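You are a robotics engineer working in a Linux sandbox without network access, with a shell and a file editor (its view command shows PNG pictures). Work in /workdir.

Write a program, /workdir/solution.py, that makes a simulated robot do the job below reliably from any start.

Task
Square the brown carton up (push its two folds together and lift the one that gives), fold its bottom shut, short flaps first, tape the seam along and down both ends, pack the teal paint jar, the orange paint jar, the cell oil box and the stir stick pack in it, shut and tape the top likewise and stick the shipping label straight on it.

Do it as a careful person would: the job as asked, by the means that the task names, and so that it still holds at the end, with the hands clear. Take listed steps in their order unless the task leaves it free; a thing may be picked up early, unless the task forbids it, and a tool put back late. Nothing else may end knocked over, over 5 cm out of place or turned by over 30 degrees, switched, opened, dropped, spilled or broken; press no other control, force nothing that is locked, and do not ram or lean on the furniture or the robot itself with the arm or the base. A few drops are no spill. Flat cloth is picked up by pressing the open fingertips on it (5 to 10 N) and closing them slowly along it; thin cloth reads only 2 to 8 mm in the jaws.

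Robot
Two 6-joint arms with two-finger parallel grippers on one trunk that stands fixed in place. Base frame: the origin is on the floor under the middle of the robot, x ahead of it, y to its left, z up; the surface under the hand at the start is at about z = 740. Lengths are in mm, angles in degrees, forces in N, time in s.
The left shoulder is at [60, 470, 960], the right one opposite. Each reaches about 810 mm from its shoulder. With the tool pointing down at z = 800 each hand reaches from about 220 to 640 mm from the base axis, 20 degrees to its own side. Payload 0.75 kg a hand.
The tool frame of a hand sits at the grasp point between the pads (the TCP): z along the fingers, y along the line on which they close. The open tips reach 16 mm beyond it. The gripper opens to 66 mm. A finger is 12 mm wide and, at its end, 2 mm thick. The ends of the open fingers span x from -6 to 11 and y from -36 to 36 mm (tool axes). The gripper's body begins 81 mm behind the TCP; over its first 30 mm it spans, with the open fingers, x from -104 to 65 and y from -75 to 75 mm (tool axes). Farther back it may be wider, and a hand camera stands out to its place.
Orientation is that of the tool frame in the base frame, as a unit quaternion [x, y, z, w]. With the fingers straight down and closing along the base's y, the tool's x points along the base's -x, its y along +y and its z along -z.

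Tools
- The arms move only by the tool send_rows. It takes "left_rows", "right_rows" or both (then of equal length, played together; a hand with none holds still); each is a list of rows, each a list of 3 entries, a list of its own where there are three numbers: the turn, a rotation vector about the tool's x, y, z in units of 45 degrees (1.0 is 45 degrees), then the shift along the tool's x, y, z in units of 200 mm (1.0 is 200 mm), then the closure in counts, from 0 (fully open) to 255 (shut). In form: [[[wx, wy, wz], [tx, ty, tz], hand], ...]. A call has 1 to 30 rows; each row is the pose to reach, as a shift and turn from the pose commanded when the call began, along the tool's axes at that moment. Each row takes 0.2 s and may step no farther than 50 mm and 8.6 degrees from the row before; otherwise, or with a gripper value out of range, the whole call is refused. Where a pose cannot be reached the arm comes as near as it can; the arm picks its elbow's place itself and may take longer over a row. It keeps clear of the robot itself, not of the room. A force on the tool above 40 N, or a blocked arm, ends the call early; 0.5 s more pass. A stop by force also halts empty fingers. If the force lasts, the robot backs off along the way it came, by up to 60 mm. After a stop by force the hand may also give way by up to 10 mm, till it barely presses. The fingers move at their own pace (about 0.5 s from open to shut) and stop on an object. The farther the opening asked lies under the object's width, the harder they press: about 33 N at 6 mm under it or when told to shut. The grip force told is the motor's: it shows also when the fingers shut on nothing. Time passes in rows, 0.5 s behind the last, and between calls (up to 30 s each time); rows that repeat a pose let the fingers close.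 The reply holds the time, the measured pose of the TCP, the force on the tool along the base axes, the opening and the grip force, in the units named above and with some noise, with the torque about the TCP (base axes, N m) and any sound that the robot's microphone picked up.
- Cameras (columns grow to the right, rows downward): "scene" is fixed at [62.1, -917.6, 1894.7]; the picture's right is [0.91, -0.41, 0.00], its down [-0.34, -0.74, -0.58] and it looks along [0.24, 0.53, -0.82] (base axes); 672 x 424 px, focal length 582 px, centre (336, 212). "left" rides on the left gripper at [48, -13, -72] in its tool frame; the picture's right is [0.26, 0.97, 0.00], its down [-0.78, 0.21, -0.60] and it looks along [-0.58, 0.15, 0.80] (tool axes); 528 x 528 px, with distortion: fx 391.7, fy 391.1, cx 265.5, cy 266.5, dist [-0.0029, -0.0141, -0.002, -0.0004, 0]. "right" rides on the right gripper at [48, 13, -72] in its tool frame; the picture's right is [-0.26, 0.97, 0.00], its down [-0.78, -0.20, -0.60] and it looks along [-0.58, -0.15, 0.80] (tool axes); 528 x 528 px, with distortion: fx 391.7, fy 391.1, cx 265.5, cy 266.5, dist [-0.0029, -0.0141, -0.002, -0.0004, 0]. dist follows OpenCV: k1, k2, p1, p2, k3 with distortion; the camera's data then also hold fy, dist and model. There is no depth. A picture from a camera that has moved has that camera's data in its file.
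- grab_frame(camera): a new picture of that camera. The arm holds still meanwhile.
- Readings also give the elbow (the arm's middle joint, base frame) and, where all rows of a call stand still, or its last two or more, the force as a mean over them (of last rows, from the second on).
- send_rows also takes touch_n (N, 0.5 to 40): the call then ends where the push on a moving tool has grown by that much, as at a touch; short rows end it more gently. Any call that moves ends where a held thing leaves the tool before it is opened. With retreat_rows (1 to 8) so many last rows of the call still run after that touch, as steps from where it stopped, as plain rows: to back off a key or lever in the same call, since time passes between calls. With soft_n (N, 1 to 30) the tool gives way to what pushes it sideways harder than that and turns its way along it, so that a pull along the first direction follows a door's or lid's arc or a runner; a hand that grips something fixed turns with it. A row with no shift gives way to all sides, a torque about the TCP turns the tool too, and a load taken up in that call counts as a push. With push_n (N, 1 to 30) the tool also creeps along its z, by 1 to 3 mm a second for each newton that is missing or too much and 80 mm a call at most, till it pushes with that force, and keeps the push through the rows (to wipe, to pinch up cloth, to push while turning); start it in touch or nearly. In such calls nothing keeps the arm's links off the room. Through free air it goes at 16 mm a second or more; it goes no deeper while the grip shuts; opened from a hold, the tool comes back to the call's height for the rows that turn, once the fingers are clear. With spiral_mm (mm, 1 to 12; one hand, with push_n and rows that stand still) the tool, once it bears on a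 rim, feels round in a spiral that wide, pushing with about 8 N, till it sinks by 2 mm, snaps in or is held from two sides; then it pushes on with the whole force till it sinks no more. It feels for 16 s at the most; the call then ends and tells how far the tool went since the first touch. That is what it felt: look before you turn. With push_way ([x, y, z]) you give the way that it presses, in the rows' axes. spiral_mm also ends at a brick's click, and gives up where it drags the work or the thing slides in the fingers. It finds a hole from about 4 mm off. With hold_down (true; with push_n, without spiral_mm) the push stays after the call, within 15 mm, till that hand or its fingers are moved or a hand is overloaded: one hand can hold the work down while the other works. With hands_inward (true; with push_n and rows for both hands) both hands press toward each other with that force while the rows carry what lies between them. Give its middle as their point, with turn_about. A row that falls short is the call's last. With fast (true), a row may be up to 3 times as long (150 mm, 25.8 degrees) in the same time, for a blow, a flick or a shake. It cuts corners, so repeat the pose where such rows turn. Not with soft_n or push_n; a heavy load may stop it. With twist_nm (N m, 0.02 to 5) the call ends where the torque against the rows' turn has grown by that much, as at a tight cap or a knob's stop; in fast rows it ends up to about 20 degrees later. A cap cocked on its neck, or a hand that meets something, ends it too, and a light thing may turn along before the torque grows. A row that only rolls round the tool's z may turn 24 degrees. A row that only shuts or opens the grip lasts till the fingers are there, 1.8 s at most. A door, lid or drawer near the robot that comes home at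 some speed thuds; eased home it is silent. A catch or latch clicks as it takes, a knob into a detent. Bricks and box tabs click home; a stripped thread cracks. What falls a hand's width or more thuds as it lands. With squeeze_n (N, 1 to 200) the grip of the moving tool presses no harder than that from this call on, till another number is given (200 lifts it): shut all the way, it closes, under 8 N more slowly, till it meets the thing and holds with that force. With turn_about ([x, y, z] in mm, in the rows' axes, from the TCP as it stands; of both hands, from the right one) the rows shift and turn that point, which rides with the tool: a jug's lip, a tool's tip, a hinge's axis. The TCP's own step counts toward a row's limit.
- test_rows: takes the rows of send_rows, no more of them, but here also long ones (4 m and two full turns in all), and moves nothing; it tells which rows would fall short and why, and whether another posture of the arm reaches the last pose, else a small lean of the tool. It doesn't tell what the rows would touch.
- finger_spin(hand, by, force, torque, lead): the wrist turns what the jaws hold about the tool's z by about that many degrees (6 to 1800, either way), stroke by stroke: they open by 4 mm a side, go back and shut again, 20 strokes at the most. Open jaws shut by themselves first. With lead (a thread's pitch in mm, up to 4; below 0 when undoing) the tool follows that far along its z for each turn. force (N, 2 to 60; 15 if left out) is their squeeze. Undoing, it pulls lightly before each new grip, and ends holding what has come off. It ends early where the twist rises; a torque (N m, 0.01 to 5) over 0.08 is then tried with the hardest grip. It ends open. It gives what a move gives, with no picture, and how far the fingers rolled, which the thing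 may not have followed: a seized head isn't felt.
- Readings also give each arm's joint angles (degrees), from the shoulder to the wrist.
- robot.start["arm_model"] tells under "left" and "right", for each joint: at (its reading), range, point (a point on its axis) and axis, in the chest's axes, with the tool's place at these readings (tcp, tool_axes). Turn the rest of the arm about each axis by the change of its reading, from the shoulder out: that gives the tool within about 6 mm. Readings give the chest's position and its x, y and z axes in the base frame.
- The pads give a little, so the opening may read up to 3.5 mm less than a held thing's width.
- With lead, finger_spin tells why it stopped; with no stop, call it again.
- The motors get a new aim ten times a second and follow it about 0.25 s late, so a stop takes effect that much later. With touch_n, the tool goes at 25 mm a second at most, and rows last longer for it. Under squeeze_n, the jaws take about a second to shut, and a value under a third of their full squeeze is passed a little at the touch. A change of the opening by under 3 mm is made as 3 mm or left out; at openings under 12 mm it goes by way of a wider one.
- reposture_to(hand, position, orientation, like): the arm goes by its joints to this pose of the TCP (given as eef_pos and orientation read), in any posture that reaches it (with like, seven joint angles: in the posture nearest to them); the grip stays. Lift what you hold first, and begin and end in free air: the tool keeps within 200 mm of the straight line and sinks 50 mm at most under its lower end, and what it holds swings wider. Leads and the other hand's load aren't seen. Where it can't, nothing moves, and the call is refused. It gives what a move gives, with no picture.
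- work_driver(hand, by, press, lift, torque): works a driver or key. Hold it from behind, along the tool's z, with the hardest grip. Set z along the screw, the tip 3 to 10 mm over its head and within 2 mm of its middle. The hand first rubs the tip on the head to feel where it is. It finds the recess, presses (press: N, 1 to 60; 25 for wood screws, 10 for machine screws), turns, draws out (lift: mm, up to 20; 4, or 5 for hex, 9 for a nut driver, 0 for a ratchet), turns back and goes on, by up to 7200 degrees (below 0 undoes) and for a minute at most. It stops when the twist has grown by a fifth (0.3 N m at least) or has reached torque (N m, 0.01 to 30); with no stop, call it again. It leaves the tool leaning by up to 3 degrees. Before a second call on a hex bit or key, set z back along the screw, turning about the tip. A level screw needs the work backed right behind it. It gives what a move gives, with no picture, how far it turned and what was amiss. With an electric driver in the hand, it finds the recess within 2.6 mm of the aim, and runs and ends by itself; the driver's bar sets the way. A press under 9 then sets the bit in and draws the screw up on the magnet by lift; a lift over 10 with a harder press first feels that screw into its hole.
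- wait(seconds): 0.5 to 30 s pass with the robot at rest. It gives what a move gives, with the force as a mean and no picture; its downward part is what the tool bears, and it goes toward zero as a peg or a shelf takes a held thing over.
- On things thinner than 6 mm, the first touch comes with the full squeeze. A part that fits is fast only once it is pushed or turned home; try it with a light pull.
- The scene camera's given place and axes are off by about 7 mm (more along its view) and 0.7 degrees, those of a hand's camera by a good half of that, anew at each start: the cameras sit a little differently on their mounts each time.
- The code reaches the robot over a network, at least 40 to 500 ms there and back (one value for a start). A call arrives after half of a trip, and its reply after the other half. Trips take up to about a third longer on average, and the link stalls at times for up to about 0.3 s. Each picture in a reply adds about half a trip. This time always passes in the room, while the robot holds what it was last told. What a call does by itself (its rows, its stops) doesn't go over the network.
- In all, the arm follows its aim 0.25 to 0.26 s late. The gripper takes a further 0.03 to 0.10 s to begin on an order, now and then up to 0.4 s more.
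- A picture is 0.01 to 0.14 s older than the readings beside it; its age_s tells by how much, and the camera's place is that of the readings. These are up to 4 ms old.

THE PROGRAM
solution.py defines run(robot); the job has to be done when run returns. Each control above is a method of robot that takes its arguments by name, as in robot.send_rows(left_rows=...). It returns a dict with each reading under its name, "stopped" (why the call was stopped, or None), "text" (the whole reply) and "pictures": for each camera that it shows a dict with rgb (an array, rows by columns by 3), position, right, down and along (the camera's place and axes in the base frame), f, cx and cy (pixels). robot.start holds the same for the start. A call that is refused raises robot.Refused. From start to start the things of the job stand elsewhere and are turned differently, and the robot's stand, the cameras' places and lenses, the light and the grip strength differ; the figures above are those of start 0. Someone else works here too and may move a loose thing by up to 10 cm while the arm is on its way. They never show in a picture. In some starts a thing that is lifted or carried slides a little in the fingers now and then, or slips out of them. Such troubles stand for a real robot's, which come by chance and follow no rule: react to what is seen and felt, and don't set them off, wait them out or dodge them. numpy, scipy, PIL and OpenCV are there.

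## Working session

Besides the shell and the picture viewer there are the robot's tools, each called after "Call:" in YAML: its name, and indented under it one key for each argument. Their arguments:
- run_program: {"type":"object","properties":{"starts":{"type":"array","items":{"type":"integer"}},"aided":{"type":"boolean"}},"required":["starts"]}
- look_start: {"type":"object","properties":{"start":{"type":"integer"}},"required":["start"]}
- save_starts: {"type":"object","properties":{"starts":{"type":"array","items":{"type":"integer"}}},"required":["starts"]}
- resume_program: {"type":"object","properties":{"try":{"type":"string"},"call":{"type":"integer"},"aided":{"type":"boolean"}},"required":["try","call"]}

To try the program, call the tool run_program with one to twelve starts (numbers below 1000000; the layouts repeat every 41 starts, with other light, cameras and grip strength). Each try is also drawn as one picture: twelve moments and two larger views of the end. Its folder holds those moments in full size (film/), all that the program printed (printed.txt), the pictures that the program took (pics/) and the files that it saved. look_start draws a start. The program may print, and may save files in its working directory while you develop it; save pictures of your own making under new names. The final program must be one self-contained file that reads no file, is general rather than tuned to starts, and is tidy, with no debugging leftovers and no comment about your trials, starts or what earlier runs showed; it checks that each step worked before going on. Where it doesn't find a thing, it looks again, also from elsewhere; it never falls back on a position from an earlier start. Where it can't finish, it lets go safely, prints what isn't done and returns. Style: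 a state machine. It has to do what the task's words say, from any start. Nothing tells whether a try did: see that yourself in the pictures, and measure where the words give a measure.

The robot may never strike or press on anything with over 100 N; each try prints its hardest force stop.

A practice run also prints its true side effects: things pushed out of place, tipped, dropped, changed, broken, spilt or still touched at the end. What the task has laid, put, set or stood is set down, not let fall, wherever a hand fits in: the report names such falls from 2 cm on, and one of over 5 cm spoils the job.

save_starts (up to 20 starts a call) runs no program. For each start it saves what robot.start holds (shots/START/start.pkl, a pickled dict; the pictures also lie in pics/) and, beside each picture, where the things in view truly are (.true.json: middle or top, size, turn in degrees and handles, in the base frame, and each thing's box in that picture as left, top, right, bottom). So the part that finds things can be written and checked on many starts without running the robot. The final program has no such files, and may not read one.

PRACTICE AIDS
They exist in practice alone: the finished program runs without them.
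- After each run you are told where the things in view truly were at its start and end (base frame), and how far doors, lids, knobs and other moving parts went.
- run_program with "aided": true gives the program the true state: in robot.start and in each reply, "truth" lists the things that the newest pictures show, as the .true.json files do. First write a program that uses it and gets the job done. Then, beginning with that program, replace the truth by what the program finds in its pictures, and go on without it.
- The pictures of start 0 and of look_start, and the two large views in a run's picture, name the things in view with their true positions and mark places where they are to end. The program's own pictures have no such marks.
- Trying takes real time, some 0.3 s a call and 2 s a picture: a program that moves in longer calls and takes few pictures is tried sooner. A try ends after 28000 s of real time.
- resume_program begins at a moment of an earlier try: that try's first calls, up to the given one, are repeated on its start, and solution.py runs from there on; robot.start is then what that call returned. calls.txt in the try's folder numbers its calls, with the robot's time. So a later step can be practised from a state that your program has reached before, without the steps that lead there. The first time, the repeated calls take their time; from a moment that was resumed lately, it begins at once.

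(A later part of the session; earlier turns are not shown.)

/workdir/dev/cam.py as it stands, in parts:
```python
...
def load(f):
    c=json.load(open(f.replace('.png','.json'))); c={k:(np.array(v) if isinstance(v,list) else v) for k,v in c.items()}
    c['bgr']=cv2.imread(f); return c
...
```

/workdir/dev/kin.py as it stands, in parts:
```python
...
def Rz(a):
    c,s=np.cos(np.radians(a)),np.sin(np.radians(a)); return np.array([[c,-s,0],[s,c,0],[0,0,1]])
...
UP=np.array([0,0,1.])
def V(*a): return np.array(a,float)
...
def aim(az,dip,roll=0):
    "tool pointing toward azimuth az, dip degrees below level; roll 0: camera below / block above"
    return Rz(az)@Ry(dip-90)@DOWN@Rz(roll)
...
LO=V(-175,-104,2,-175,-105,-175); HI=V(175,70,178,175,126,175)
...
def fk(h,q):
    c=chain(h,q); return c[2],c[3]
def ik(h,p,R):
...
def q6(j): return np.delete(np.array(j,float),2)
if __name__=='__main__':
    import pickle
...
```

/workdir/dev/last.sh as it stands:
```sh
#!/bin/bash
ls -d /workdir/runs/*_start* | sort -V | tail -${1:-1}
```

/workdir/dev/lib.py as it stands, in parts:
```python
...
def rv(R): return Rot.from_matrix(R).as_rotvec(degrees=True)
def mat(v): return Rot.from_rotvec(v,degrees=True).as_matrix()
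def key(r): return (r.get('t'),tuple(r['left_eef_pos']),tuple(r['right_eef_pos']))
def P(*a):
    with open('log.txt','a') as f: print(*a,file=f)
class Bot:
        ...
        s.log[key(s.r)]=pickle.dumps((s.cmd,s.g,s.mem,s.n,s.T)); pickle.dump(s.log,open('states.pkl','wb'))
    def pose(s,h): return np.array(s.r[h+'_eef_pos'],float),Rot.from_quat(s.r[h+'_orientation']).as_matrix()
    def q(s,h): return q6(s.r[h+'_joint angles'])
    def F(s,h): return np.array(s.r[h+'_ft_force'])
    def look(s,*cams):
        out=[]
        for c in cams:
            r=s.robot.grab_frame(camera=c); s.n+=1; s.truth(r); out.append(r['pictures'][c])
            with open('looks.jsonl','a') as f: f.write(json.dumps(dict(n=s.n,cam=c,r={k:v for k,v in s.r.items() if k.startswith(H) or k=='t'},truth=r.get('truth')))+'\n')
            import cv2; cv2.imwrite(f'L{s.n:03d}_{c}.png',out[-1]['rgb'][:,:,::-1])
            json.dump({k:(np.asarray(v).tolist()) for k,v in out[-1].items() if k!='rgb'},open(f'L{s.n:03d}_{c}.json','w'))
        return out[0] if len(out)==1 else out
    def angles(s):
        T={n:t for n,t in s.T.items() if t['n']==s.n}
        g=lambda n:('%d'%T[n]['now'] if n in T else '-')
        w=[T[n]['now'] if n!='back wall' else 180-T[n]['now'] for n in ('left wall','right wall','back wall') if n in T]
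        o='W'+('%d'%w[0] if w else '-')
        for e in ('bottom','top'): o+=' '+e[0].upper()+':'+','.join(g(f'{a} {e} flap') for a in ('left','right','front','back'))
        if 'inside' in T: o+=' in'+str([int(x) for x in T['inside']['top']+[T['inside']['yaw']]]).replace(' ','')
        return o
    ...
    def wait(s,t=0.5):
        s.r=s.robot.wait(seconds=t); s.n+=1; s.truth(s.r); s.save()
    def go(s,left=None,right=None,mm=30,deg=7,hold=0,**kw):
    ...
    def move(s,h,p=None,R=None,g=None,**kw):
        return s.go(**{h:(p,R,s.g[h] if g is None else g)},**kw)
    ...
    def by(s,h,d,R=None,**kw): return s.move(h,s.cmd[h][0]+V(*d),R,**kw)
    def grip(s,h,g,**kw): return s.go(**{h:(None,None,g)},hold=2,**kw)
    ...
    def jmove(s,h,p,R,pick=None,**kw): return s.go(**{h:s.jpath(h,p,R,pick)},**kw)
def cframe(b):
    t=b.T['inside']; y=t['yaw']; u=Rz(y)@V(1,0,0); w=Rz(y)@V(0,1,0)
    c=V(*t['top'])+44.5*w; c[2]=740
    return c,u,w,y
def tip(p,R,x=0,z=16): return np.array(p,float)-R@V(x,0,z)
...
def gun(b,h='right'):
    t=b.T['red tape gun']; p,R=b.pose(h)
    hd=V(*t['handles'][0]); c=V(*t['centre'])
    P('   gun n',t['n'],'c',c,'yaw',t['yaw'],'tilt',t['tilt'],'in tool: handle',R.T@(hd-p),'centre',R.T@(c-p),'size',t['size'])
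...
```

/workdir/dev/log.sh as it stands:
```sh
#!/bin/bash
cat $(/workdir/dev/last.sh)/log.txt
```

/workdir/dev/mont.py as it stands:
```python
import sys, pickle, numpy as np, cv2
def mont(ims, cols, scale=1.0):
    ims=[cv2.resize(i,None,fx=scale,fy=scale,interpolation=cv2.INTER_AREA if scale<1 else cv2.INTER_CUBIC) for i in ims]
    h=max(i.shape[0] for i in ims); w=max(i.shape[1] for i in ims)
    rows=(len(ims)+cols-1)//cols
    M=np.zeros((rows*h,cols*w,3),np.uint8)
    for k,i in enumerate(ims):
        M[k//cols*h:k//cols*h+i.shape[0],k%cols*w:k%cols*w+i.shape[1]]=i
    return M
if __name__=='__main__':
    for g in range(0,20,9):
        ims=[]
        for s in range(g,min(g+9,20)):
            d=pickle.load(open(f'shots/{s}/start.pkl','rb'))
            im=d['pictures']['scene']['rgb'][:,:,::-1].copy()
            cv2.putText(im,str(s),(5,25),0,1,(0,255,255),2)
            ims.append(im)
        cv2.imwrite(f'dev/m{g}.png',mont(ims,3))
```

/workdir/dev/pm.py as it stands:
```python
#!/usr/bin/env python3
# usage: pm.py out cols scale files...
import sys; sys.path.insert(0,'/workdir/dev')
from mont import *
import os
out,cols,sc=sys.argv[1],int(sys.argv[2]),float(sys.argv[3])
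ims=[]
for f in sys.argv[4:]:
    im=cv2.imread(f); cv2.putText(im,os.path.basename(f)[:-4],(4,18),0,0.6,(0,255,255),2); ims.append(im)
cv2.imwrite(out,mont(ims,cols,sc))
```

View /tmp/m.png

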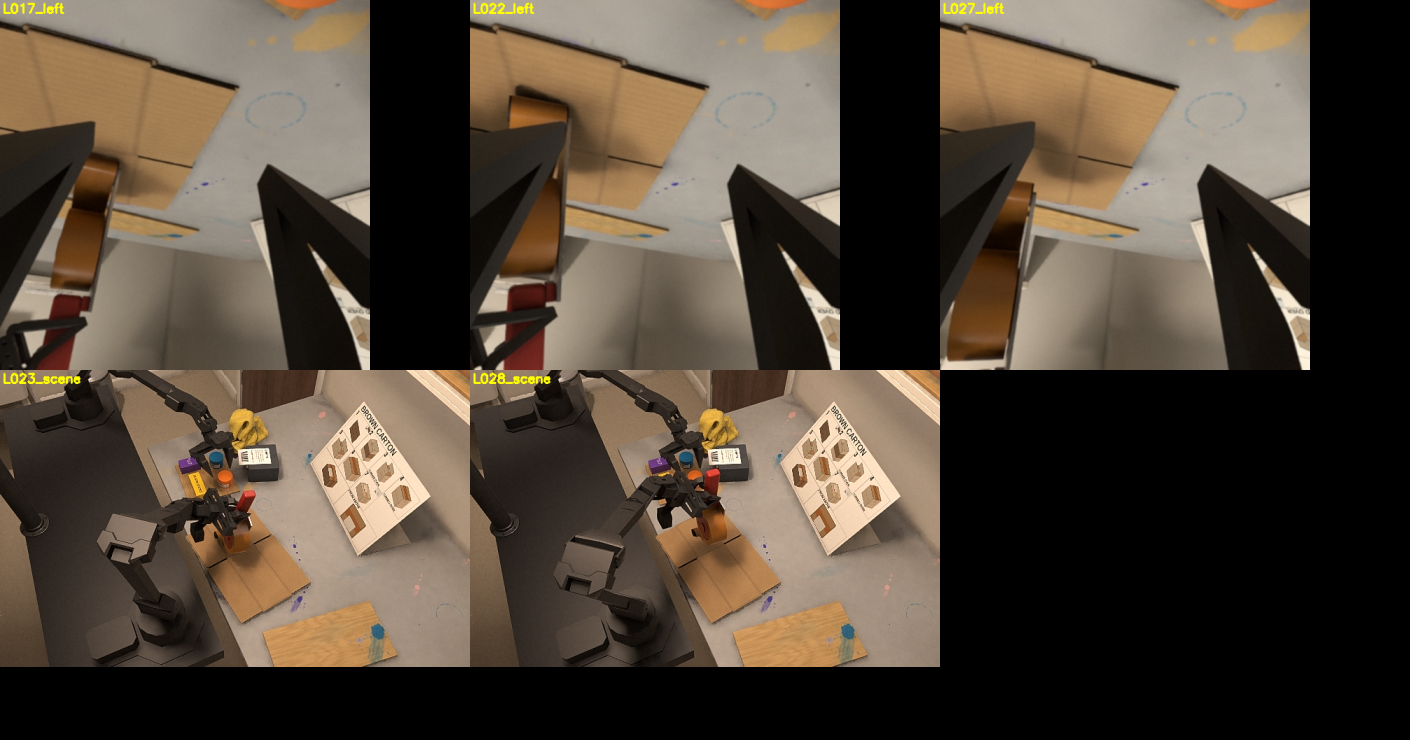

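```bash
cd /workdir
cat > solution.py <<'E'
import sys; sys.path.insert(0,'/workdir/dev')
from lib import *
def run(robot):
    b=Bot(robot)
    b.by('left',(0,40,60)); b.by('left',(0,60,200))
    b.look('scene')
    RR=aim(0,90)
    def top(th,du=60):
        c,u,w,y=cf; t=np.radians(th)
        return c+u*(du+150*np.cos(t))+UP*(7+150*np.sin(t)+16)
    b.by('right',(0,0,60),RR)
    for th1 in (115,125):
        cf=cframe(b); th0=b.T['right wall']['now']
        b.move('right',top(th0)+UP*30); b.move('right',top(th0)-UP*7,mm=8)
        for th in np.linspace(th0,th1,4)[1:]:
            b.move('right',top(th)-UP*7,mm=10)
        b.by('right',(0,0,70),mm=10); b.wait(2); P('rest',b.angles()); b.wait(20); P('rest',b.angles())
    b.look('scene')
E
```

```text
(no output)
```

Call:
resume_program:
  try: "018_start7"
  call: 26
  aided: true

```text
start 7: the program ran to its end; ended at 106 s after 21 calls; force stops 0; side effects: none; picture: runs/025_start7/film.png
truly, at the start (base frame, mm): brown carton middle [393.0, -88.0, 742.0], turned -87.0 degrees; teal paint jar middle [440.0, 258.0, 769.0], turned -91.0 degrees; brown carton inside top [349.0, -90.0, 818.0], turned -87.0 degrees; orange paint jar middle [438.0, 158.0, 769.0], turned -91.0 degrees; cell oil box middle [341.0, 275.0, 766.0], turned -91.0 degrees; stir stick pack middle [339.0, 172.0, 761.0], turned -91.0 degrees; shipping label middle [576.0, 122.0, 815.0], turned -91.0 degrees; order board middle [384.0, 209.0, 744.0], turned -91.0 degrees; brown carton left bottom flap middle [307.0, -62.0, 748.0], turned to 0.0 degrees (shut 90.0, open 0.0); brown carton front bottom flap middle [305.0, -92.0, 742.0], turned to 0.0 degrees (shut 90.0, open 0.0); brown carton left wall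 middle [392.0, -58.0, 748.0], turned to 2.0 degrees (shut 90.0, open 0.0); brown carton back bottom flap middle [312.0, -242.0, 751.0], turned to 0.0 degrees (shut 90.0, open 0.0); brown carton back wall middle [401.0, -238.0, 751.0], turned to 178.0 degrees (shut 90.0, open 0.0); brown carton left top flap middle [477.0, -53.0, 748.0], turned to 0.0 degrees (shut 90.0, open 0.0); brown carton front top flap middle [482.0, -83.0, 742.0], turned to 0.0 degrees (shut 90.0, open 0.0); brown carton right bottom flap middle [318.0, -272.0, 744.0], turned to -0.0 degrees (shut 90.0, open 0.0)
truly, at the end (base frame, mm): brown carton middle [399.0, -80.0, 742.0], turned -90.0 degrees; teal paint jar middle [440.0, 258.0, 769.0], turned -91.0 degrees; brown carton inside top [355.0, -80.0, 818.0], turned -90.0 degrees; orange paint jar middle [439.0, 158.0, 769.0], turned -91.0 degrees; cell oil box middle [341.0, 275.0, 766.0], turned -91.0 degrees; stir stick pack middle [339.0, 172.0, 761.0], turned -91.0 degrees; shipping label middle [576.0, 122.0, 815.0], turned -91.0 degrees; brown carton left wall middle [399.0, -23.0, 801.0], turned to 48.0 degrees (shut 90.0, open 0.0); brown carton back wall middle [399.0, -180.0, 857.0], turned to 132.0 degrees (shut 90.0, open 0.0); brown carton left bottom flap middle [314.0, -23.0, 801.0], turned to 0.0 degrees (shut 90.0, open 0.0); brown carton left top flap middle [484.0, -23.0, 801.0], turned to 0.0 degrees (shut 90.0, open 0.0); brown carton back bottom flap middle [311.0, -180.0, 857.0], turned to 0.0 degrees (shut 90.0, open 0.0); brown carton back top flap middle [488.0, -180.0, 857.0], turned to 0.0 degrees (shut 90.0, open 0.0); brown carton front bottom flap middle [311.0, -80.0, 742.0], turned to 0.4 degrees (shut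 90.0, open 0.0); brown carton front top flap middle [488.0, -80.0, 742.0], turned to 0.1 degrees (shut 90.0, open 0.0); brown carton right wall middle [400.0, -236.0, 798.0], turned to 48.0 degrees (shut 90.0, open 0.0)
truly, parts that move: brown carton left bottom flap turns from 90 (shut) to 0 (open) degrees: 0 at the start, 0 to 0 on the way, 0 at the end; brown carton front bottom flap turns from 90 (shut) to 0 (open) degrees: 0 at the start, 0 to 0.4 on the way, 0.4 at the end; brown carton left wall turns from 90 (shut) to 0 (open) degrees: 2 at the start, 2 to 109.6 on the way, 48 at the end; brown carton back bottom flap turns from 90 (shut) to 0 (open) degrees: 0 at the start, 0 to 0 on the way, 0 at the end; brown carton back wall turns from 90 (shut) to 0 (open) degrees: 178 at the start, 70.4 to 178 on the way, 132 at the end; brown carton left top flap turns from 90 (shut) to 0 (open) degrees: 0 at the start, 0 to 0 on the way, 0 at the end; brown carton front top flap turns from 90 (shut) to 0 (open) degrees: 0 at the start, 0 to 0.1 on the way, 0.1 at the end; brown carton right bottom flap turns from 90 (shut) to 0 (open) degrees: -0 at the start, -0 to -0 on the way, -0 at the end
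```

```bash
cd /workdir; rm /tmp/m.png; dev/log.sh | sed 's/B:.*in/in/'
```

```text
resumed from /workdir/runs/018_start7/states.pkl 26 dist 0.7
#27 l p[397  69 796] e[ 0 -2 -9] F[ 7 -7 -5] g0 W73 in[355,-84,818,-90] 
#28 l p[394 130 993] e[ -2   0 -12] F[ 0 -1 -5] g0 W73 in[355,-83,818,-90] 
#30 r p[ 398 -247  948] e[-2 -1 -6] F[ 0  0 -4] g0 W51 B:0,0,-,0 T:0,0,-,0 
#31 r p[ 403 -237  916] e[3 0 6] F[1 1 3] g0 W51 B:0,0,0,0 T:0,0,-,0 
#32 r p[ 401 -236  878] e[1 1 5] F[2 0 3] g0 W49 B:0,0,0,0 T:0,0,-,0 
#33 r p[ 399 -190  900] e[ 0 -2  1] F[-6 -6 -1] g0 W49 B:0,0,0,0 T:0,0,-,0 
#34 r p[ 398 -134  906] e[-1 -1  1] F[-7 -7 -1] g0 W49 B:0,0,0,0 T:0,0,-,0 
#35 r p[399 -81 894] e[ 0 -1  2] F[ -8 -10  -1] g0 W49 B:0,0,0,0 T:0,0,-,0 
#36 r p[399 -80 948] e[  0  -1 -14] F[ 1  0 -5] g0 W49 B:0,0,0,0 T:0,0,-,0 
rest W49 B:0,0,0,0 T:0,0,-,0
rest W49 B:0,0,0,0 T:0,0,-,0
#39 r p[ 402 -239  904] e[ 2  1 -3] F[9 5 0] g0 W49 B:0,0,0,0 T:0,0,-,0 
#40 r p[ 402 -239  877] e[2 1 6] F[1 1 5] g0 W48 B:0,0,0,0 T:0,0,-,0 
#41 r p[ 398 -185  903] e[-2 -3  2] F[-6 -6  0] g0 W48 B:0,0,0,0 T:0,0,-,0 
#42 r p[ 398 -119  906] e[-1 -2  2] F[-7 -8 -2] g0 W48 B:0,0,0,0 T:0,0,-,0 
#43 r p[400 -59 880] e[ 1 -2  1] F[ -8 -10   0] g0 W48 B:0,0,0,0 T:0,0,-,0 
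#44 r p[400 -59 934] e[  0  -2 -15] F[ 1  0 -5] g0 W48 B:0,0,0,0 T:0,0,-,0 
rest W48 B:0,0,0,0 T:0,0,-,0
rest W48 B:0,0,0,0 T:0,0,-,0
```

```bash
cd /workdir
cat > solution.py <<'E'
import sys; sys.path.insert(0,'/workdir/dev')
from lib import *
def run(robot):
    b=Bot(robot)
    c,u,w,y=cframe(b)
    RL=aim(y+10,42,0); RR=aim(y+180,14,-90)
    L=lambda du,z,dw=-15: tip(c+u*du+w*dw+UP*z,RL)
    Rr=lambda du,z,dw=-15: tip(c+u*du+w*dw+UP*z,RR)
    b.by('right',(0,-150,60))
    b.jmove('right',Rr(250,150),RR); b.grip('right',0)
    b.jmove('left',L(-125,120),RL)
    b.go(left=(L(-125,10),RL),right=(Rr(250,72),RR),mm=15)
    b.look('scene')
    b.go(left=(L(-108,10),RL),right=(Rr(170,72),RR),mm=12)
    b.go(right=(Rr(130,72),RR),mm=8)
    b.go(right=(Rr(112,75),RR),mm=8)
    b.look('scene')
    b.go(left=[(L(-125,15),RL),(L(-125,86),RL)],mm=12)
    b.go(left=(L(-105,86),RL),mm=8)
    b.go(right=(Rr(92,78),RR),mm=8)
    b.look('scene')
    b.go(left=(L(-105,195),RL),right=(Rr(92,195),RR),mm=12)
    RR=aim(y+180,0,-90); b.go(right=(Rr(92,195),RR),deg=4)
    b.look('scene')
    RR=aim(y+180,0,0); b.go(right=(Rr(92,195),RR),deg=6)
    b.look('scene')
    P({k:v['centre'] for k,v in b.T.items() if 'wall' in k})
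E
```

```text
(no output)
```

Call:
resume_program:
  try: "025_start7"
  call: 38
  aided: true

```text
start 7: the program crashed; ended at 109 s after 19 calls; force stops 0; side effects: none; picture: runs/026_start7/film.png
truly, at the start (base frame, mm): brown carton middle [393.0, -88.0, 742.0], turned -87.0 degrees; teal paint jar middle [440.0, 258.0, 769.0], turned -91.0 degrees; brown carton inside top [349.0, -90.0, 818.0], turned -87.0 degrees; orange paint jar middle [438.0, 158.0, 769.0], turned -91.0 degrees; cell oil box middle [341.0, 275.0, 766.0], turned -91.0 degrees; stir stick pack middle [339.0, 172.0, 761.0], turned -91.0 degrees; shipping label middle [576.0, 122.0, 815.0], turned -91.0 degrees; order board middle [384.0, 209.0, 744.0], turned -91.0 degrees; brown carton left bottom flap middle [307.0, -62.0, 748.0], turned to 0.0 degrees (shut 90.0, open 0.0); brown carton front bottom flap middle [305.0, -92.0, 742.0], turned to 0.0 degrees (shut 90.0, open 0.0); brown carton left wall middle [392.0, -58.0, 748.0], turned to 2.0 degrees (shut 90.0, open 0.0); brown carton back bottom flap middle [312.0, -242.0, 751.0], turned to 0.0 degrees (shut 90.0, open 0.0); brown carton back wall middle [401.0, -238.0, 751.0], turned to 178.0 degrees (shut 90.0, open 0.0); brown carton left top flap middle [477.0, -53.0, 748.0], turned to 0.0 degrees (shut 90.0, open 0.0); brown carton front top flap middle [482.0, -83.0, 742.0], turned to 0.0 degrees (shut 90.0, open 0.0); brown carton right bottom flap middle [318.0, -272.0, 744.0], turned to -0.0 degrees (shut 90.0, open 0.0)
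truly, at the end (base frame, mm): teal paint jar middle [440.0, 258.0, 769.0], turned -91.0 degrees; orange paint jar middle [439.0, 158.0, 769.0], turned -91.0 degrees; cell oil box middle [341.0, 275.0, 766.0], turned -91.0 degrees; shipping label middle [576.0, 122.0, 815.0], turned -91.0 degrees; brown carton back wall middle [405.0, -104.0, 856.0], turned to 132.6 degrees (shut 90.0, open 0.0); brown carton back bottom flap middle [316.0, -102.0, 856.0], turned to 0.1 degrees (shut 90.0, open 0.0); brown carton left wall middle [410.0, 53.0, 800.0], turned to 47.4 degrees (shut 90.0, open 0.0); brown carton left bottom flap middle [325.0, 55.0, 800.0], turned to 0.0 degrees (shut 90.0, open 0.0); brown carton right bottom flap middle [318.0, -157.0, 797.0], turned to -0.1 degrees (shut 90.0, open 0.0); brown carton back top flap middle [494.0, -107.0, 856.0], turned to 0.1 degrees (shut 90.0, open 0.0); brown carton left top flap middle [495.0, 50.0, 800.0], turned to 0.0 degrees (shut 90.0, open 0.0); brown carton right top flap middle [488.0, -163.0, 797.0], turned to -0.1 degrees (shut 90.0, open 0.0); brown carton front bottom flap middle [319.0, 0.0, 742.0], turned to 0.4 degrees (shut 90.0, open 0.0); order board middle [384.0, 209.0, 744.0], turned -91.0 degrees; label feeder middle [602.0, 121.0, 777.0], turned -91.0 degrees; rumpled yellow t-shirt middle [607.0, 283.0, 776.0], its own corners (two of the hem, then the upper outer ends) [[607.0, 363.0, 742.0], [618.0, 290.0, 742.0], [515.0, 236.0, 741.0], [690.0, 338.0, 741.0]], the middle of its top edge [594.0, 201.0, 745.0], 19% lying open
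truly, parts that move: brown carton left bottom flap turns from 90 (shut) to 0 (open) degrees: 0 at the start, 0 to 0 on the way, 0 at the end; brown carton front bottom flap turns from 90 (shut) to 0 (open) degrees: 0 at the start, 0 to 0.4 on the way, 0.4 at the end; brown carton left wall turns from 90 (shut) to 0 (open) degrees: 2 at the start, 2 to 86.5 on the way, 47.4 at the end; brown carton back bottom flap turns from 90 (shut) to 0 (open) degrees: 0 at the start, 0 to 0.1 on the way, 0.1 at the end; brown carton back wall turns from 90 (shut) to 0 (open) degrees: 178 at the start, 93.5 to 178 on the way, 132.6 at the end; brown carton left top flap turns from 90 (shut) to 0 (open) degrees: 0 at the start, 0 to 0 on the way, 0 at the end; brown carton front top flap turns from 90 (shut) to 0 (open) degrees: 0 at the start, 0 to 0.1 on the way, 0.1 at the end; brown carton right bottom flap turns from 90 (shut) to 0 (open) degrees: -0 at the start, -0.1 to -0 on the way, -0.1 at the end
Traceback (most recent call last):
  File "solution.py", line 25, in run
    RR=aim(y+180,0,0); b.go(right=(Rr(92,195),RR),deg=6)
                       ~~~~^^^^^^^^^^^^^^^^^^^^^^^^^^^^^
  File "/workdir/dev/lib.py", line 81, in go
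    if qn is None or (np.abs(qn-q).max()>60 and abs(q[4])>6): raise RuntimeError(f'{h} row {k}/{N} unreachable from {q} p={p} sol={sol}')
                                                              ^^^^^^^^^^^^^^^^^^^^^^^^^^^^^^^^^^^^^^^^^^^^^^^^^^^^^^^^^^^^^^^^^^^^^^^^^^^
RuntimeError: right row 9/15 unreachable from [ 13.7  27.4 124.2 102.1  83.5 171.7] p=[ 384.5 -191.   935. ] sol=[array([ 13.7,  27.4, 124.2, -77.9, -83.5,  -2.3])]
```

```bash
cd /workdir; rm -f /tmp/m.png; dev/log.sh | sed 's/B:.*in/in/'; R=$(dev/last.sh); python3 dev/pm.py /tmp/m.png 3 0.75 $R/L*scene.png
```

```text
resumed from /workdir/runs/025_start7/states.pkl 38 dist 0.7
#39 r p[ 404 -228 1018] e[ 4  1 -4] F[9 5 2] g0 W49 B:0,0,-,0 T:0,0,-,0 
#40 r p[ 366 -306  910] e[1 3 5] F[2 0 2] g0 W49 B:0,0,-,0 T:0,0,-,0 
#41 r p[ 386 -345  897] e[1 3 3] F[2 0 1] g0 W49 B:0,0,-,0 T:0,0,-,0 
#42 r p[ 386 -345  897] e[2 3 3] F[3 0 1] g66 W49 B:0,0,-,0 T:0,0,-,0 
#43 l p[385  53 898] e[3 0 7] F[ 2 -1  3] g0 W49 B:0,0,-,0 T:0,0,-,0 
#44 l p[385  52 877] e[ 2 -1  7] F[ 2 -2  3] g0 W49 B:0,0,-,0 T:0,0,-,0 
#45 l p[382  56 762] e[-1  3  2] F[-5  4  5] g0 W49 B:0,0,0,0 T:0,0,-,- 
#45 r p[ 382 -344  819] e[-3  5  4] F[-5  1  4] g66 W49 B:0,0,0,0 T:0,0,-,- 
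#47 l p[385  40 764] e[2 4 3] F[-6  7  5] g0 W54 B:-,0,0,0 T:0,0,0,0 
#47 r p[ 386 -267  817] e[2 1 1] F[ 1 -2 -2] g66 W54 B:-,0,0,0 T:0,0,0,0 
#48 r p[ 384 -230  816] e[-1 -1  0] F[-2 -2 -1] g66 W74 B:-,0,0,0 T:0,0,0,0 
#49 r p[ 383 -213  817] e[-2 -2 -2] F[-2 -3 -4] g66 W86 B:-,0,0,0 T:0,0,0,0 
#51 l p[383  54 827] e[  1   1 -10] F[ 7 -5 -6] g0 W67 B:0,0,0,0 T:0,0,-,0 
#52 l p[388  40 837] e[6 6 0] F[-6  9  4] g0 W66 B:0,0,0,0 T:0,0,-,0 
#53 r p[ 390 -206  817] e[  6 -15  -5] F[ -2 -10  -6] g65 W65 B:0,0,0,0 T:0,0,-,0 
#55 l p[381  37 930] e[ -1   3 -15] F[ 0  0 -6] g0 W55 B:-,0,0,0 T:0,0,0,0 
#55 r p[ 385 -189  936] e[ 1  1 -2] F[ 7  3 -6] g66 W55 B:-,0,0,0 T:0,0,0,0 
#56 r p[ 385 -188  940] e[0 3 5] F[2 0 3] g66 W47 B:-,0,0,0 T:0,0,0,0 
```

View /tmp/m.png

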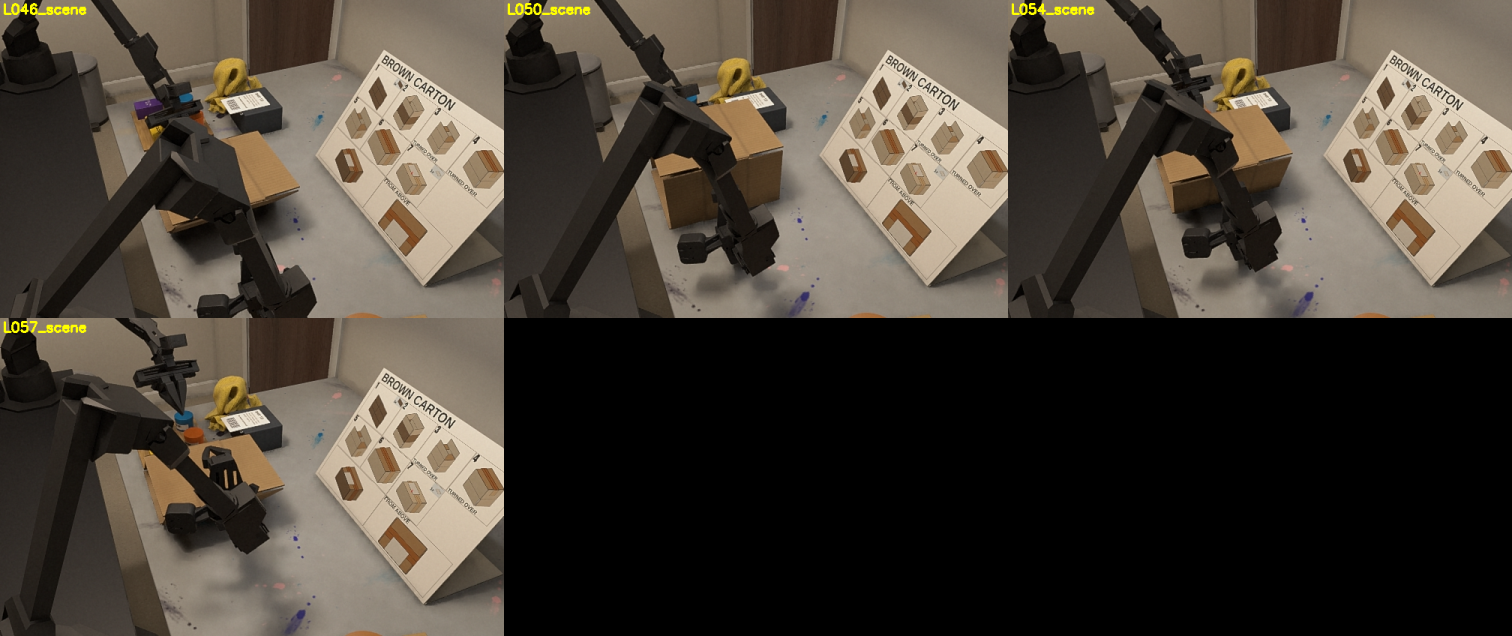

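```bash
cd /workdir
cat >> dev/lib.py <<'E'
def dense(poses,mm=25,deg=6):
    out=[poses[0][:2]]
    for p,R,*_ in poses[1:]:
        p0,R0=out[-1]; v=rv(R0.T@R); n=max(1,int(np.ceil(max(np.linalg.norm(p-p0)/mm,np.linalg.norm(v)/deg))))
        out+=[(p0+(p-p0)*k/n,R0@mat(v*k/n)) for k in range(1,n+1)]
    return out
def branches(h,poses):
    "[(margin, joint path)] for each wrist branch that can follow the poses"
    D=dense(poses); res=[]
    for q in ik(h,*D[0]):
        Q=[q]
        for p,R in D[1:]:
            s=ik(h,p,R)
            if not s: Q=None; break
            q=min(s,key=lambda x:np.abs(x-Q[-1]).sum())
            if np.abs(q-Q[-1]).max()>45: Q=None; break
            Q.append(q)
        if Q: Q=np.array(Q); res.append((min((Q-LO).min(),(HI-Q).min()),Q))
    return sorted(res,key=lambda r:-r[0])
def qmove(b,h,q1,**kw):
    q0=min(ik(h,*b.cmd[h]),key=lambda q:np.abs(q-b.q(h)).sum()); n=int(np.abs(q1-q0).max()/4)+1
    path=[fk(h,q0+(q1-q0)*k/n) for k in range(1,n+1)]
    P('   qmove',h,q0.round(),q1.round(),'low %.0f'%min(p[2] for p,R in path))
    ok=b.go(**{h:path},**kw)
    if np.abs(b.q(h)-q1).max()>15: P('   WRONG BRANCH',b.q(h))
    return ok
def enter(b,h,*options):
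    "joint move to the first pose of the option with the best joint margin"
    c=[(m,i,Q) for i,o in enumerate(options) for m,Q in branches(h,o)]
    if not c: raise RuntimeError(f'{h}: no branch')
    m,i,Q=max(c,key=lambda x:min(x[0],15)-.02*np.abs(x[2][0]-b.q(h)).sum())
    P('   enter',h,'option',i,'margin %.0f'%m,Q.min(0).round(),Q.max(0).round())
    qmove(b,h,Q[0]); return options[i]
def parts(b): P('    ',{k.replace(' wall',''):[int(x) for x in v['centre']] for k,v in b.T.items() if 'wall' in k and v['n']==b.n})
E
cat > solution.py <<'E'
import sys; sys.path.insert(0,'/workdir/dev')
from lib import *
def run(robot):
    b=Bot(robot)
    c,u,w,y=cframe(b)
    m=V(*b.T['back wall']['centre'])
    b.by('right',(0,-100,120))
    def plan(roll):
        A=lambda d: aim(y+90,d,roll)
        e=m-w*127
        return [(e-w*30+UP*150,A(35)),(e-w*25+UP*22,A(32)),(e+w*25+UP*0,A(22)),(e+w*76+UP*2,A(5)),
                (c+UP*175-w*40,A(5)),(c+UP*260-w*10,A(30)),(c+UP*290+w*78,A(90)),(c+UP*180+w*78,A(90))]
    S=enter(b,'right',plan(90),plan(-90))
    b.go(right=S[1:4],mm=12,deg=4); b.look('scene')
    b.grip('right',255)
    b.go(right=S[4],mm=12); b.look('scene'); parts(b)
    b.go(right=S[5:7],mm=15,deg=4); b.wait(2); b.look('scene'); parts(b)
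    b.go(right=S[7],mm=12); b.look('scene'); parts(b)
E
```

```text
(no output)
```

Call:
resume_program:
  try: "025_start7"
  call: 38
  aided: true

```text
start 7: the program crashed; ended at 72 s after 1 calls; force stops 0; side effects: none; picture: runs/027_start7/film.png
truly, at the start (base frame, mm): brown carton middle [393.0, -88.0, 742.0], turned -87.0 degrees; teal paint jar middle [440.0, 258.0, 769.0], turned -91.0 degrees; brown carton inside top [349.0, -90.0, 818.0], turned -87.0 degrees; orange paint jar middle [438.0, 158.0, 769.0], turned -91.0 degrees; cell oil box middle [341.0, 275.0, 766.0], turned -91.0 degrees; stir stick pack middle [339.0, 172.0, 761.0], turned -91.0 degrees; shipping label middle [576.0, 122.0, 815.0], turned -91.0 degrees; order board middle [384.0, 209.0, 744.0], turned -91.0 degrees; brown carton left bottom flap middle [307.0, -62.0, 748.0], turned to 0.0 degrees (shut 90.0, open 0.0); brown carton front bottom flap middle [305.0, -92.0, 742.0], turned to 0.0 degrees (shut 90.0, open 0.0); brown carton left wall middle [392.0, -58.0, 748.0], turned to 2.0 degrees (shut 90.0, open 0.0); brown carton back bottom flap middle [312.0, -242.0, 751.0], turned to 0.0 degrees (shut 90.0, open 0.0); brown carton back wall middle [401.0, -238.0, 751.0], turned to 178.0 degrees (shut 90.0, open 0.0); brown carton left top flap middle [477.0, -53.0, 748.0], turned to 0.0 degrees (shut 90.0, open 0.0); brown carton front top flap middle [482.0, -83.0, 742.0], turned to 0.0 degrees (shut 90.0, open 0.0); brown carton right bottom flap middle [318.0, -272.0, 744.0], turned to -0.0 degrees (shut 90.0, open 0.0)
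truly, at the end (base frame, mm): brown carton middle [400.0, -81.0, 742.0], turned -90.0 degrees; teal paint jar middle [440.0, 258.0, 769.0], turned -91.0 degrees; orange paint jar middle [439.0, 158.0, 769.0], turned -91.0 degrees; cell oil box middle [341.0, 275.0, 766.0], turned -91.0 degrees; stir stick pack middle [339.0, 172.0, 761.0], turned -91.0 degrees; shipping label middle [576.0, 122.0, 815.0], turned -91.0 degrees; brown carton back wall middle [400.0, -178.0, 860.0], turned to 130.4 degrees (shut 90.0, open 0.0); brown carton back top flap middle [489.0, -178.0, 860.0], turned to 0.0 degrees (shut 90.0, open 0.0); brown carton back bottom flap middle [311.0, -179.0, 860.0], turned to 0.0 degrees (shut 90.0, open 0.0); brown carton left wall middle [399.0, -23.0, 802.0], turned to 49.6 degrees (shut 90.0, open 0.0); brown carton left bottom flap middle [315.0, -24.0, 802.0], turned to 0.0 degrees (shut 90.0, open 0.0); order board middle [384.0, 209.0, 744.0], turned -91.0 degrees; brown carton left top flap middle [484.0, -23.0, 802.0], turned to 0.0 degrees (shut 90.0, open 0.0); brown carton right wall middle [400.0, -236.0, 800.0], turned to 49.6 degrees (shut 90.0, open 0.0); brown carton right top flap middle [485.0, -236.0, 799.0], turned to -0.0 degrees (shut 90.0, open 0.0); brown carton right bottom flap middle [315.0, -236.0, 799.0], turned to -0.0 degrees (shut 90.0, open 0.0)
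truly, parts that move: brown carton left bottom flap turns from 90 (shut) to 0 (open) degrees: 0 at the start, 0 to 0 on the way, 0 at the end; brown carton front bottom flap turns from 90 (shut) to 0 (open) degrees: 0 at the start, 0 to 0.4 on the way, 0.4 at the end; brown carton left wall turns from 90 (shut) to 0 (open) degrees: 2 at the start, 2 to 49.6 on the way, 49.6 at the end; brown carton back bottom flap turns from 90 (shut) to 0 (open) degrees: 0 at the start, 0 to 0 on the way, 0 at the end; brown carton back wall turns from 90 (shut) to 0 (open) degrees: 178 at the start, 130.4 to 178 on the way, 130.4 at the end; brown carton left top flap turns from 90 (shut) to 0 (open) degrees: 0 at the start, 0 to 0 on the way, 0 at the end; brown carton front top flap turns from 90 (shut) to 0 (open) degrees: 0 at the start, 0 to 0.1 on the way, 0.1 at the end; brown carton right bottom flap turns from 90 (shut) to 0 (open) degrees: -0 at the start, -0 to -0 on the way, -0 at the end
Traceback (most recent call last):
  File "solution.py", line 13, in run
    S=enter(b,'right',plan(90),plan(-90))
  File "/workdir/dev/lib.py", line 182, in enter
    if not c: raise RuntimeError(f'{h}: no branch')
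              ^^^^^^^^^^^^^^^^^^^^^^^^^^^^^^^^^^^^^
RuntimeError: right: no branch
```

```bash
cd /workdir; rm -f /tmp/m.png; dev/log.sh ; R=$(dev/last.sh); python3 dev/pm.py /tmp/m.png 2 0.75 $R/L*scene.png
```

```text
resumed from /workdir/runs/025_start7/states.pkl 38 dist 0.7
#39 r p[ 402 -180 1073] e[ 3  0 -9] F[ 1 -1 -4] g0 W49 B:0,-,-,0 T:0,0,-,0 in[355,-81,818,-90] [ WARN:0@0.009] global loadsave.cpp:275 findDecoder imread_('/workdir/runs/027_start7/L*scene.png'): can't open/read file: check file path/integrity
Traceback (most recent call last):
  File "/workdir/dev/pm.py", line 10, in <module>
    cv2.imwrite(out,mont(ims,cols,sc))
                    ~~~~^^^^^^^^^^^^^
  File "/workdir/dev/mont.py", line 3, in mont
    ims=[cv2.resize(i,None,fx=scale,fy=scale,interpolation=cv2.INTER_AREA if scale<1 else cv2.INTER_CUBIC) for i in ims]
         ~~~~~~~~~~^^^^^^^^^^^^^^^^^^^^^^^^^^^^^^^^^^^^^^^^^^^^^^^^^^^^^^^^^^^^^^^^^^^^^^^^^^^^^^^^^^^^^^^
cv2.error: OpenCV(4.12.0) /io/opencv/modules/imgproc/src/resize.cpp:4208: error: (-215:Assertion failed) !ssize.empty() in function 'resize'
```

View /tmp/m.png

```text
The path /tmp/m.png does not exist. Please provide a valid path.
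```

```bash
cd /workdir; cat > dev/dry.py <<'E'
#!/usr/bin/env python3
# usage: dry.py run_dir call  -- kinematic dry run of solution.py from that moment (or: dry.py START)
import sys,os,json,pickle,runpy,traceback; sys.path.insert(0,'/workdir/dev')
from lib import *
import lib
class Fake:
    class Refused(Exception): pass
    def __init__(s,r):
        s.start=r; s.r=dict(r); s.q={h:q6(r[h+'_joint angles']) for h in H}; s.cmd=None
    def reply(s): s.r=dict(s.r); s.r['t']+=1; s.r['stopped']=None; return s.r
    def send_rows(s,**kw):
        s.r=dict(s.r)
        for h in H:
            rows=kw.get(h+'_rows')
            if not rows: continue
            p0,R0=s.bot.cmd[h]
            for w,t,g in rows:
                p,R=p0+R0@V(*t)*200,R0@mat(V(*w)*45)
                s.q[h]=min(ik(h,p,R),key=lambda q:np.abs(q-s.q[h]).sum())
            s.r[h+'_eef_pos']=p.tolist(); s.r[h+'_orientation']=Rot.from_matrix(R).as_quat().tolist(); s.r[h+'_joint angles']=np.insert(s.q[h],2,0).tolist()
        return s.reply()
    def wait(s,**kw): return s.reply()
    def grab_frame(s,camera): return dict(pictures={camera:dict(rgb=np.zeros((8,8,3),np.uint8))},truth=s.r.get('truth'))
if len(sys.argv)>2:
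    L=[json.loads(l) for l in open(f'/workdir/runs/{sys.argv[1]}/moves.jsonl')]
    r=[l for l in L if l['n']==int(sys.argv[2])][0]['r']
else:
    r=pickle.load(open(f'/workdir/shots/{sys.argv[1]}/start.pkl','rb'))
    r['truth']=[t for c in ('scene','left','right') for t in json.load(open(f'/workdir/shots/{sys.argv[1]}/pics/000_{c}.true.json'))['things']]
os.makedirs('/tmp/dry',exist_ok=True); os.chdir('/tmp/dry'); open('log.txt','w').close()
f=Fake(r); init=Bot.__init__
def init2(s,robot): init(s,robot); f.bot=s
Bot.__init__=init2; Bot.save=lambda s:None
try: runpy.run_path('/workdir/solution.py')['run'](f); print('DRY OK')
except Exception as e: print('DRY FAIL',traceback.format_exc().split('solution.py')[-1][:200] if 0 else [ (x.lineno,x.line[:60]) for x in traceback.extract_tb(sys.exc_info()[2]) if 'solution' in x.filename],repr(e)[:300])
print(''.join(l for l in open('log.txt') if 'qmove' in l or 'enter' in l or 'WRONG' in l or l.startswith('!')),end='')
E
chmod +x dev/dry.py; cat >> dev/lib.py <<'E'
def showq(h,poses):
    for p,R,*_ in poses: P('!',p.round(),[q.round() for q in ik(h,p,R)])
E
sed -i "s/    S=enter/    showq('right',plan(90)); showq('right',plan(-90))\n    S=enter/" solution.py; dev/dry.py 025_start7 38
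```

```text
DRY FAIL [(14, "S=enter(b,'right',plan(90),plan(-90))")] RuntimeError('right: no branch')
! [ 243. -178. 1010.] [array([  86.,   -6.,  124.,  -59.,   72., -158.]), array([ 86.,  -6., 124., 121., -72.,  22.])]
! [ 248. -178.  882.] [array([  86.,   13.,  133.,  -74.,   62., -129.]), array([ 86.,  13., 133., 106., -62.,  51.])]
! [ 298. -178.  860.] [array([  80.,   24.,  132.,  -90.,   66., -116.]), array([ 80.,  24., 132.,  90., -66.,  64.])]
! [ 349. -178.  862.] [array([  73.,   36.,  128., -105.,   81., -105.]), array([ 73.,  36., 128.,  75., -81.,  75.])]
! [360. -83. 915.] [array([  75.,   35.,  109.,  -99.,   77., -126.]), array([ 75.,  35., 109.,  81., -77.,  54.])]
! [ 390.  -83. 1000.] [array([  68.,   17.,   98.,  -69.,   59., -166.]), array([ 68.,  17.,  98., 111., -59.,  14.])]
! [ 478.  -83. 1030.] []
! [478. -83. 920.] [array([ 43.,  51.,  37.,  -0.,  93., 133.])]
! [ 243. -178. 1010.] [array([ 86.,  -6., 124., -59.,  72.,  22.]), array([  86.,   -6.,  124.,  121.,  -72., -158.])]
! [ 248. -178.  882.] [array([ 86.,  13., 133., -74.,  62.,  51.]), array([  86.,   13.,  133.,  106.,  -62., -129.])]
! [ 298. -178.  860.] [array([ 80.,  24., 132., -90.,  66.,  64.]), array([  80.,   24.,  132.,   90.,  -66., -116.])]
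! [ 349. -178.  862.] [array([  73.,   36.,  128., -105.,   81.,   75.]), array([  73.,   36.,  128.,   75.,  -81., -105.])]
! [360. -83. 915.] [array([ 75.,  35., 109., -99.,  77.,  54.]), array([  75.,   35.,  109.,   81.,  -77., -126.])]
! [ 390.  -83. 1000.] [array([ 68.,  17.,  98., -69.,  59.,  14.]), array([  68.,   17.,   98.,  111.,  -59., -166.])]
! [ 478.  -83. 1030.] []
! [478. -83. 920.] [array([ 43.,  51.,  37.,   0.,  93., -47.])]
```

```bash
cd /workdir; python3 - <<'E'
import json,glob,sys
sys.path.insert(0,'dev')
from kin import *
import matplotlib; matplotlib.use('Agg'); import matplotlib.pyplot as plt
fig,ax=plt.subplots(6,7,figsize=(17.5,11.5)); ax=ax.ravel()
for s in range(41):
    T={}
    for s2 in (s,s+41):
      for f in glob.glob(f'/workdir/shots/{s2}/pics/*.true.json'):
        T.update({t['name']:t for t in json.load(open(f))['things']})
    a=ax[s]
    def rect(c,sz,yaw,col):
        Pn=np.array([V(c[0],c[1],0)+Rz(yaw)@V(i*sz[0]/2,j*sz[1]/2,0) for i,j in((1,1),(1,-1),(-1,-1),(-1,1),(1,1))]); a.fill(-Pn[:,1],Pn[:,0],color=col,alpha=.6,lw=0)
    for n,col in (('order board','tan'),('label feeder','gray'),('teal paint jar','teal'),('orange paint jar','orange'),('cell oil box','purple'),('stir stick pack','gold'),('red tape gun','red'),('tape gun board','tan')):
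        if n in T: rect(T[n]['centre'],T[n]['size'],T[n]['yaw'],col)
    if 'brown carton inside' in T:
        t=T['brown carton inside']; y=t['yaw']; c=V(*t['top'])+Rz(y)@V(75,44.5,0); rect(c,(360,251),y,'brown')
    a.plot([-470,470],[60,60],'ko'); a.plot([-500,800],[220,220],'k',lw=.5); a.set_xlim(-500,800); a.set_ylim(0,760); a.set_aspect(1); a.set_xticks([]); a.set_yticks([]); a.text(-480,680,str(s),size=13)
    th=np.linspace(0,np.pi,40); a.plot(-470+770*np.cos(th),60+770*np.sin(th),'b',lw=.5); a.plot(470+580*np.cos(th),60+580*np.sin(th),'r',lw=.5); a.plot(-470+580*np.cos(th),60+580*np.sin(th),'g',lw=.5)
plt.tight_layout(pad=.2); plt.savefig('/tmp/m.png',dpi=100)
E
```

```text
Traceback (most recent call last):
  File "<stdin>", line 4, in <module>
ModuleNotFoundError: No module named 'matplotlib'
```

View /tmp/m.png

```text
The path /tmp/m.png does not exist. Please provide a valid path.
```

```bash
cd /workdir; cat > dev/layouts.py <<'E'
import json,glob,sys,cv2
sys.path.insert(0,'/workdir/dev')
from kin import *
def layout(s):
    T={}
    for s2 in (s+41,s):
      for f in glob.glob(f'/workdir/shots/{s2}/pics/*.true.json'):
        T.update({t['name']:t for t in json.load(open(f))['things']})
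    return T
if __name__=='__main__':
  from mont import mont
  ims=[]; k=.19
  px=lambda p:(int((500-p[1])*k),int((760-p[0])*k))
  for s in range(41):
    T=layout(s); im=np.full((int(760*k),int(1300*k),3),255,np.uint8)
    def rect(c,sz,yaw,col): cv2.fillPoly(im,[np.array([px(V(c[0],c[1],0)+Rz(yaw)@V(i*sz[0]/2,j*sz[1]/2,0)) for i,j in((1,1),(1,-1),(-1,-1),(-1,1))])],col)
    for n,col in (('order board',(170,210,230)),('label feeder',(120,120,120)),('teal paint jar',(140,140,0)),('orange paint jar',(0,140,255)),('cell oil box',(140,0,140)),('stir stick pack',(0,220,240)),('red tape gun',(0,0,255))):
        if n in T: rect(T[n]['centre'],T[n]['size'],T[n]['yaw'],col)
    if 'brown carton inside' in T:
        t=T['brown carton inside']; y=t['yaw']; c=V(*t['top'])+Rz(y)@V(75,44.5,0); rect(c,(360,251),y,(60,110,160))
    cv2.line(im,px((220,500)),px((220,-800)),(0,0,0))
    for y,r,c in((470,770,(255,0,0)),(470,580,(0,160,0)),(-470,580,(0,0,255))): cv2.circle(im,px((60,y)),int(r*k),c,1)
    cv2.putText(im,str(s),(3,14),0,.5,(0,0,0)); cv2.rectangle(im,(0,0),im.shape[1::-1],(0,0,0),2); ims.append(im)
  cv2.imwrite('/tmp/m.png',mont(ims,7,1))
E
python3 dev/layouts.py
```

```text
(no output)
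```

View /tmp/m.png

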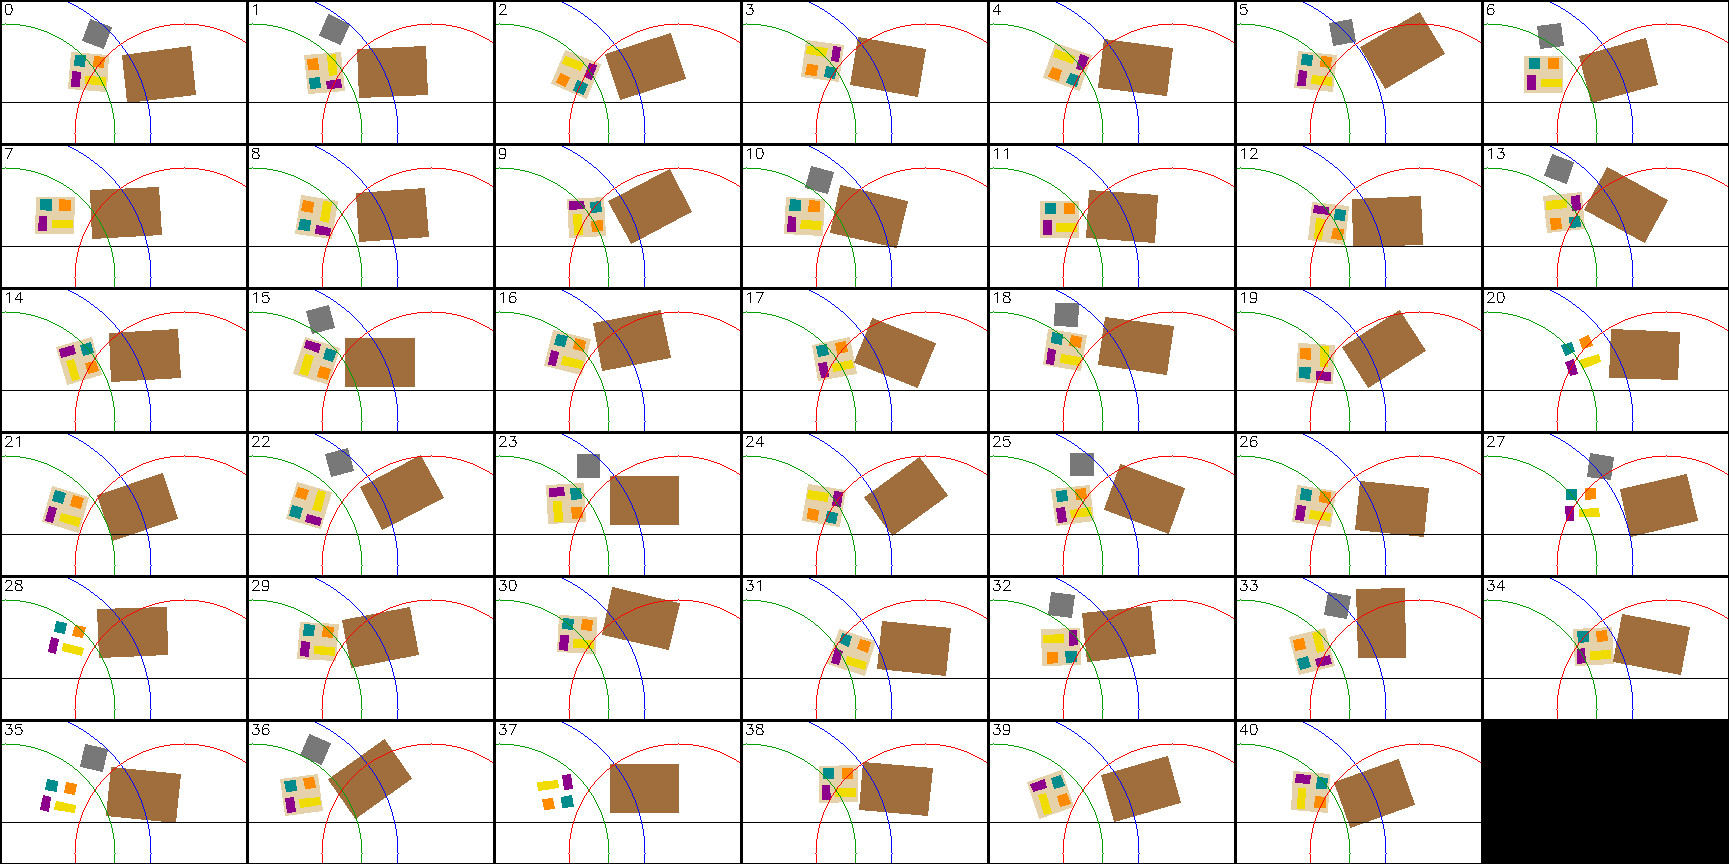

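```bash
cd /workdir
cat > solution.py <<'E'
import sys; sys.path.insert(0,'/workdir/dev')
from lib import *
def run(robot):
    b=Bot(robot)
    c,u,w,y=cframe(b)
    m=V(*b.T['back wall']['centre'])
    b.by('right',(0,-100,120))
    def plan(roll):
        A=lambda d: aim(y+90,d,roll)
        e=m-w*127; k=c+u*40
        return [(e-w*30+UP*150,A(35)),(e-w*25+UP*22,A(32)),(e+w*25+UP*0,A(22)),(e+w*76+UP*2,A(5)),
                (k+UP*175-w*40,A(5)),(k+UP*230-w*30,A(20)),(k+UP*255,A(42)),(k+UP*245+w*30,A(65)),(k+UP*200+w*50,A(90)),(k+UP*176+w*50,A(90))]
    S=enter(b,'right',plan(90),plan(-90))
    b.go(right=S[1:4],mm=12,deg=4); b.look('scene')
    b.grip('right',255)
    b.go(right=S[4],mm=12); b.look('scene'); parts(b)
    b.go(right=S[5:9],mm=15,deg=4); b.wait(2); b.look('scene'); parts(b)
    b.go(right=S[9],mm=12); b.look('scene'); parts(b)
E
dev/dry.py 025_start7 38
```

```text
DRY OK
   enter right option 1 margin 34 [  42.   -6.   60. -105.   54.  -48.] [ 86.  36. 133.   0.  84.  75.]
   qmove right [ 41.  19.  61.  -0. 101.  41.] [ 86.  -6. 124. -59.  72.  22.] low 1010
```

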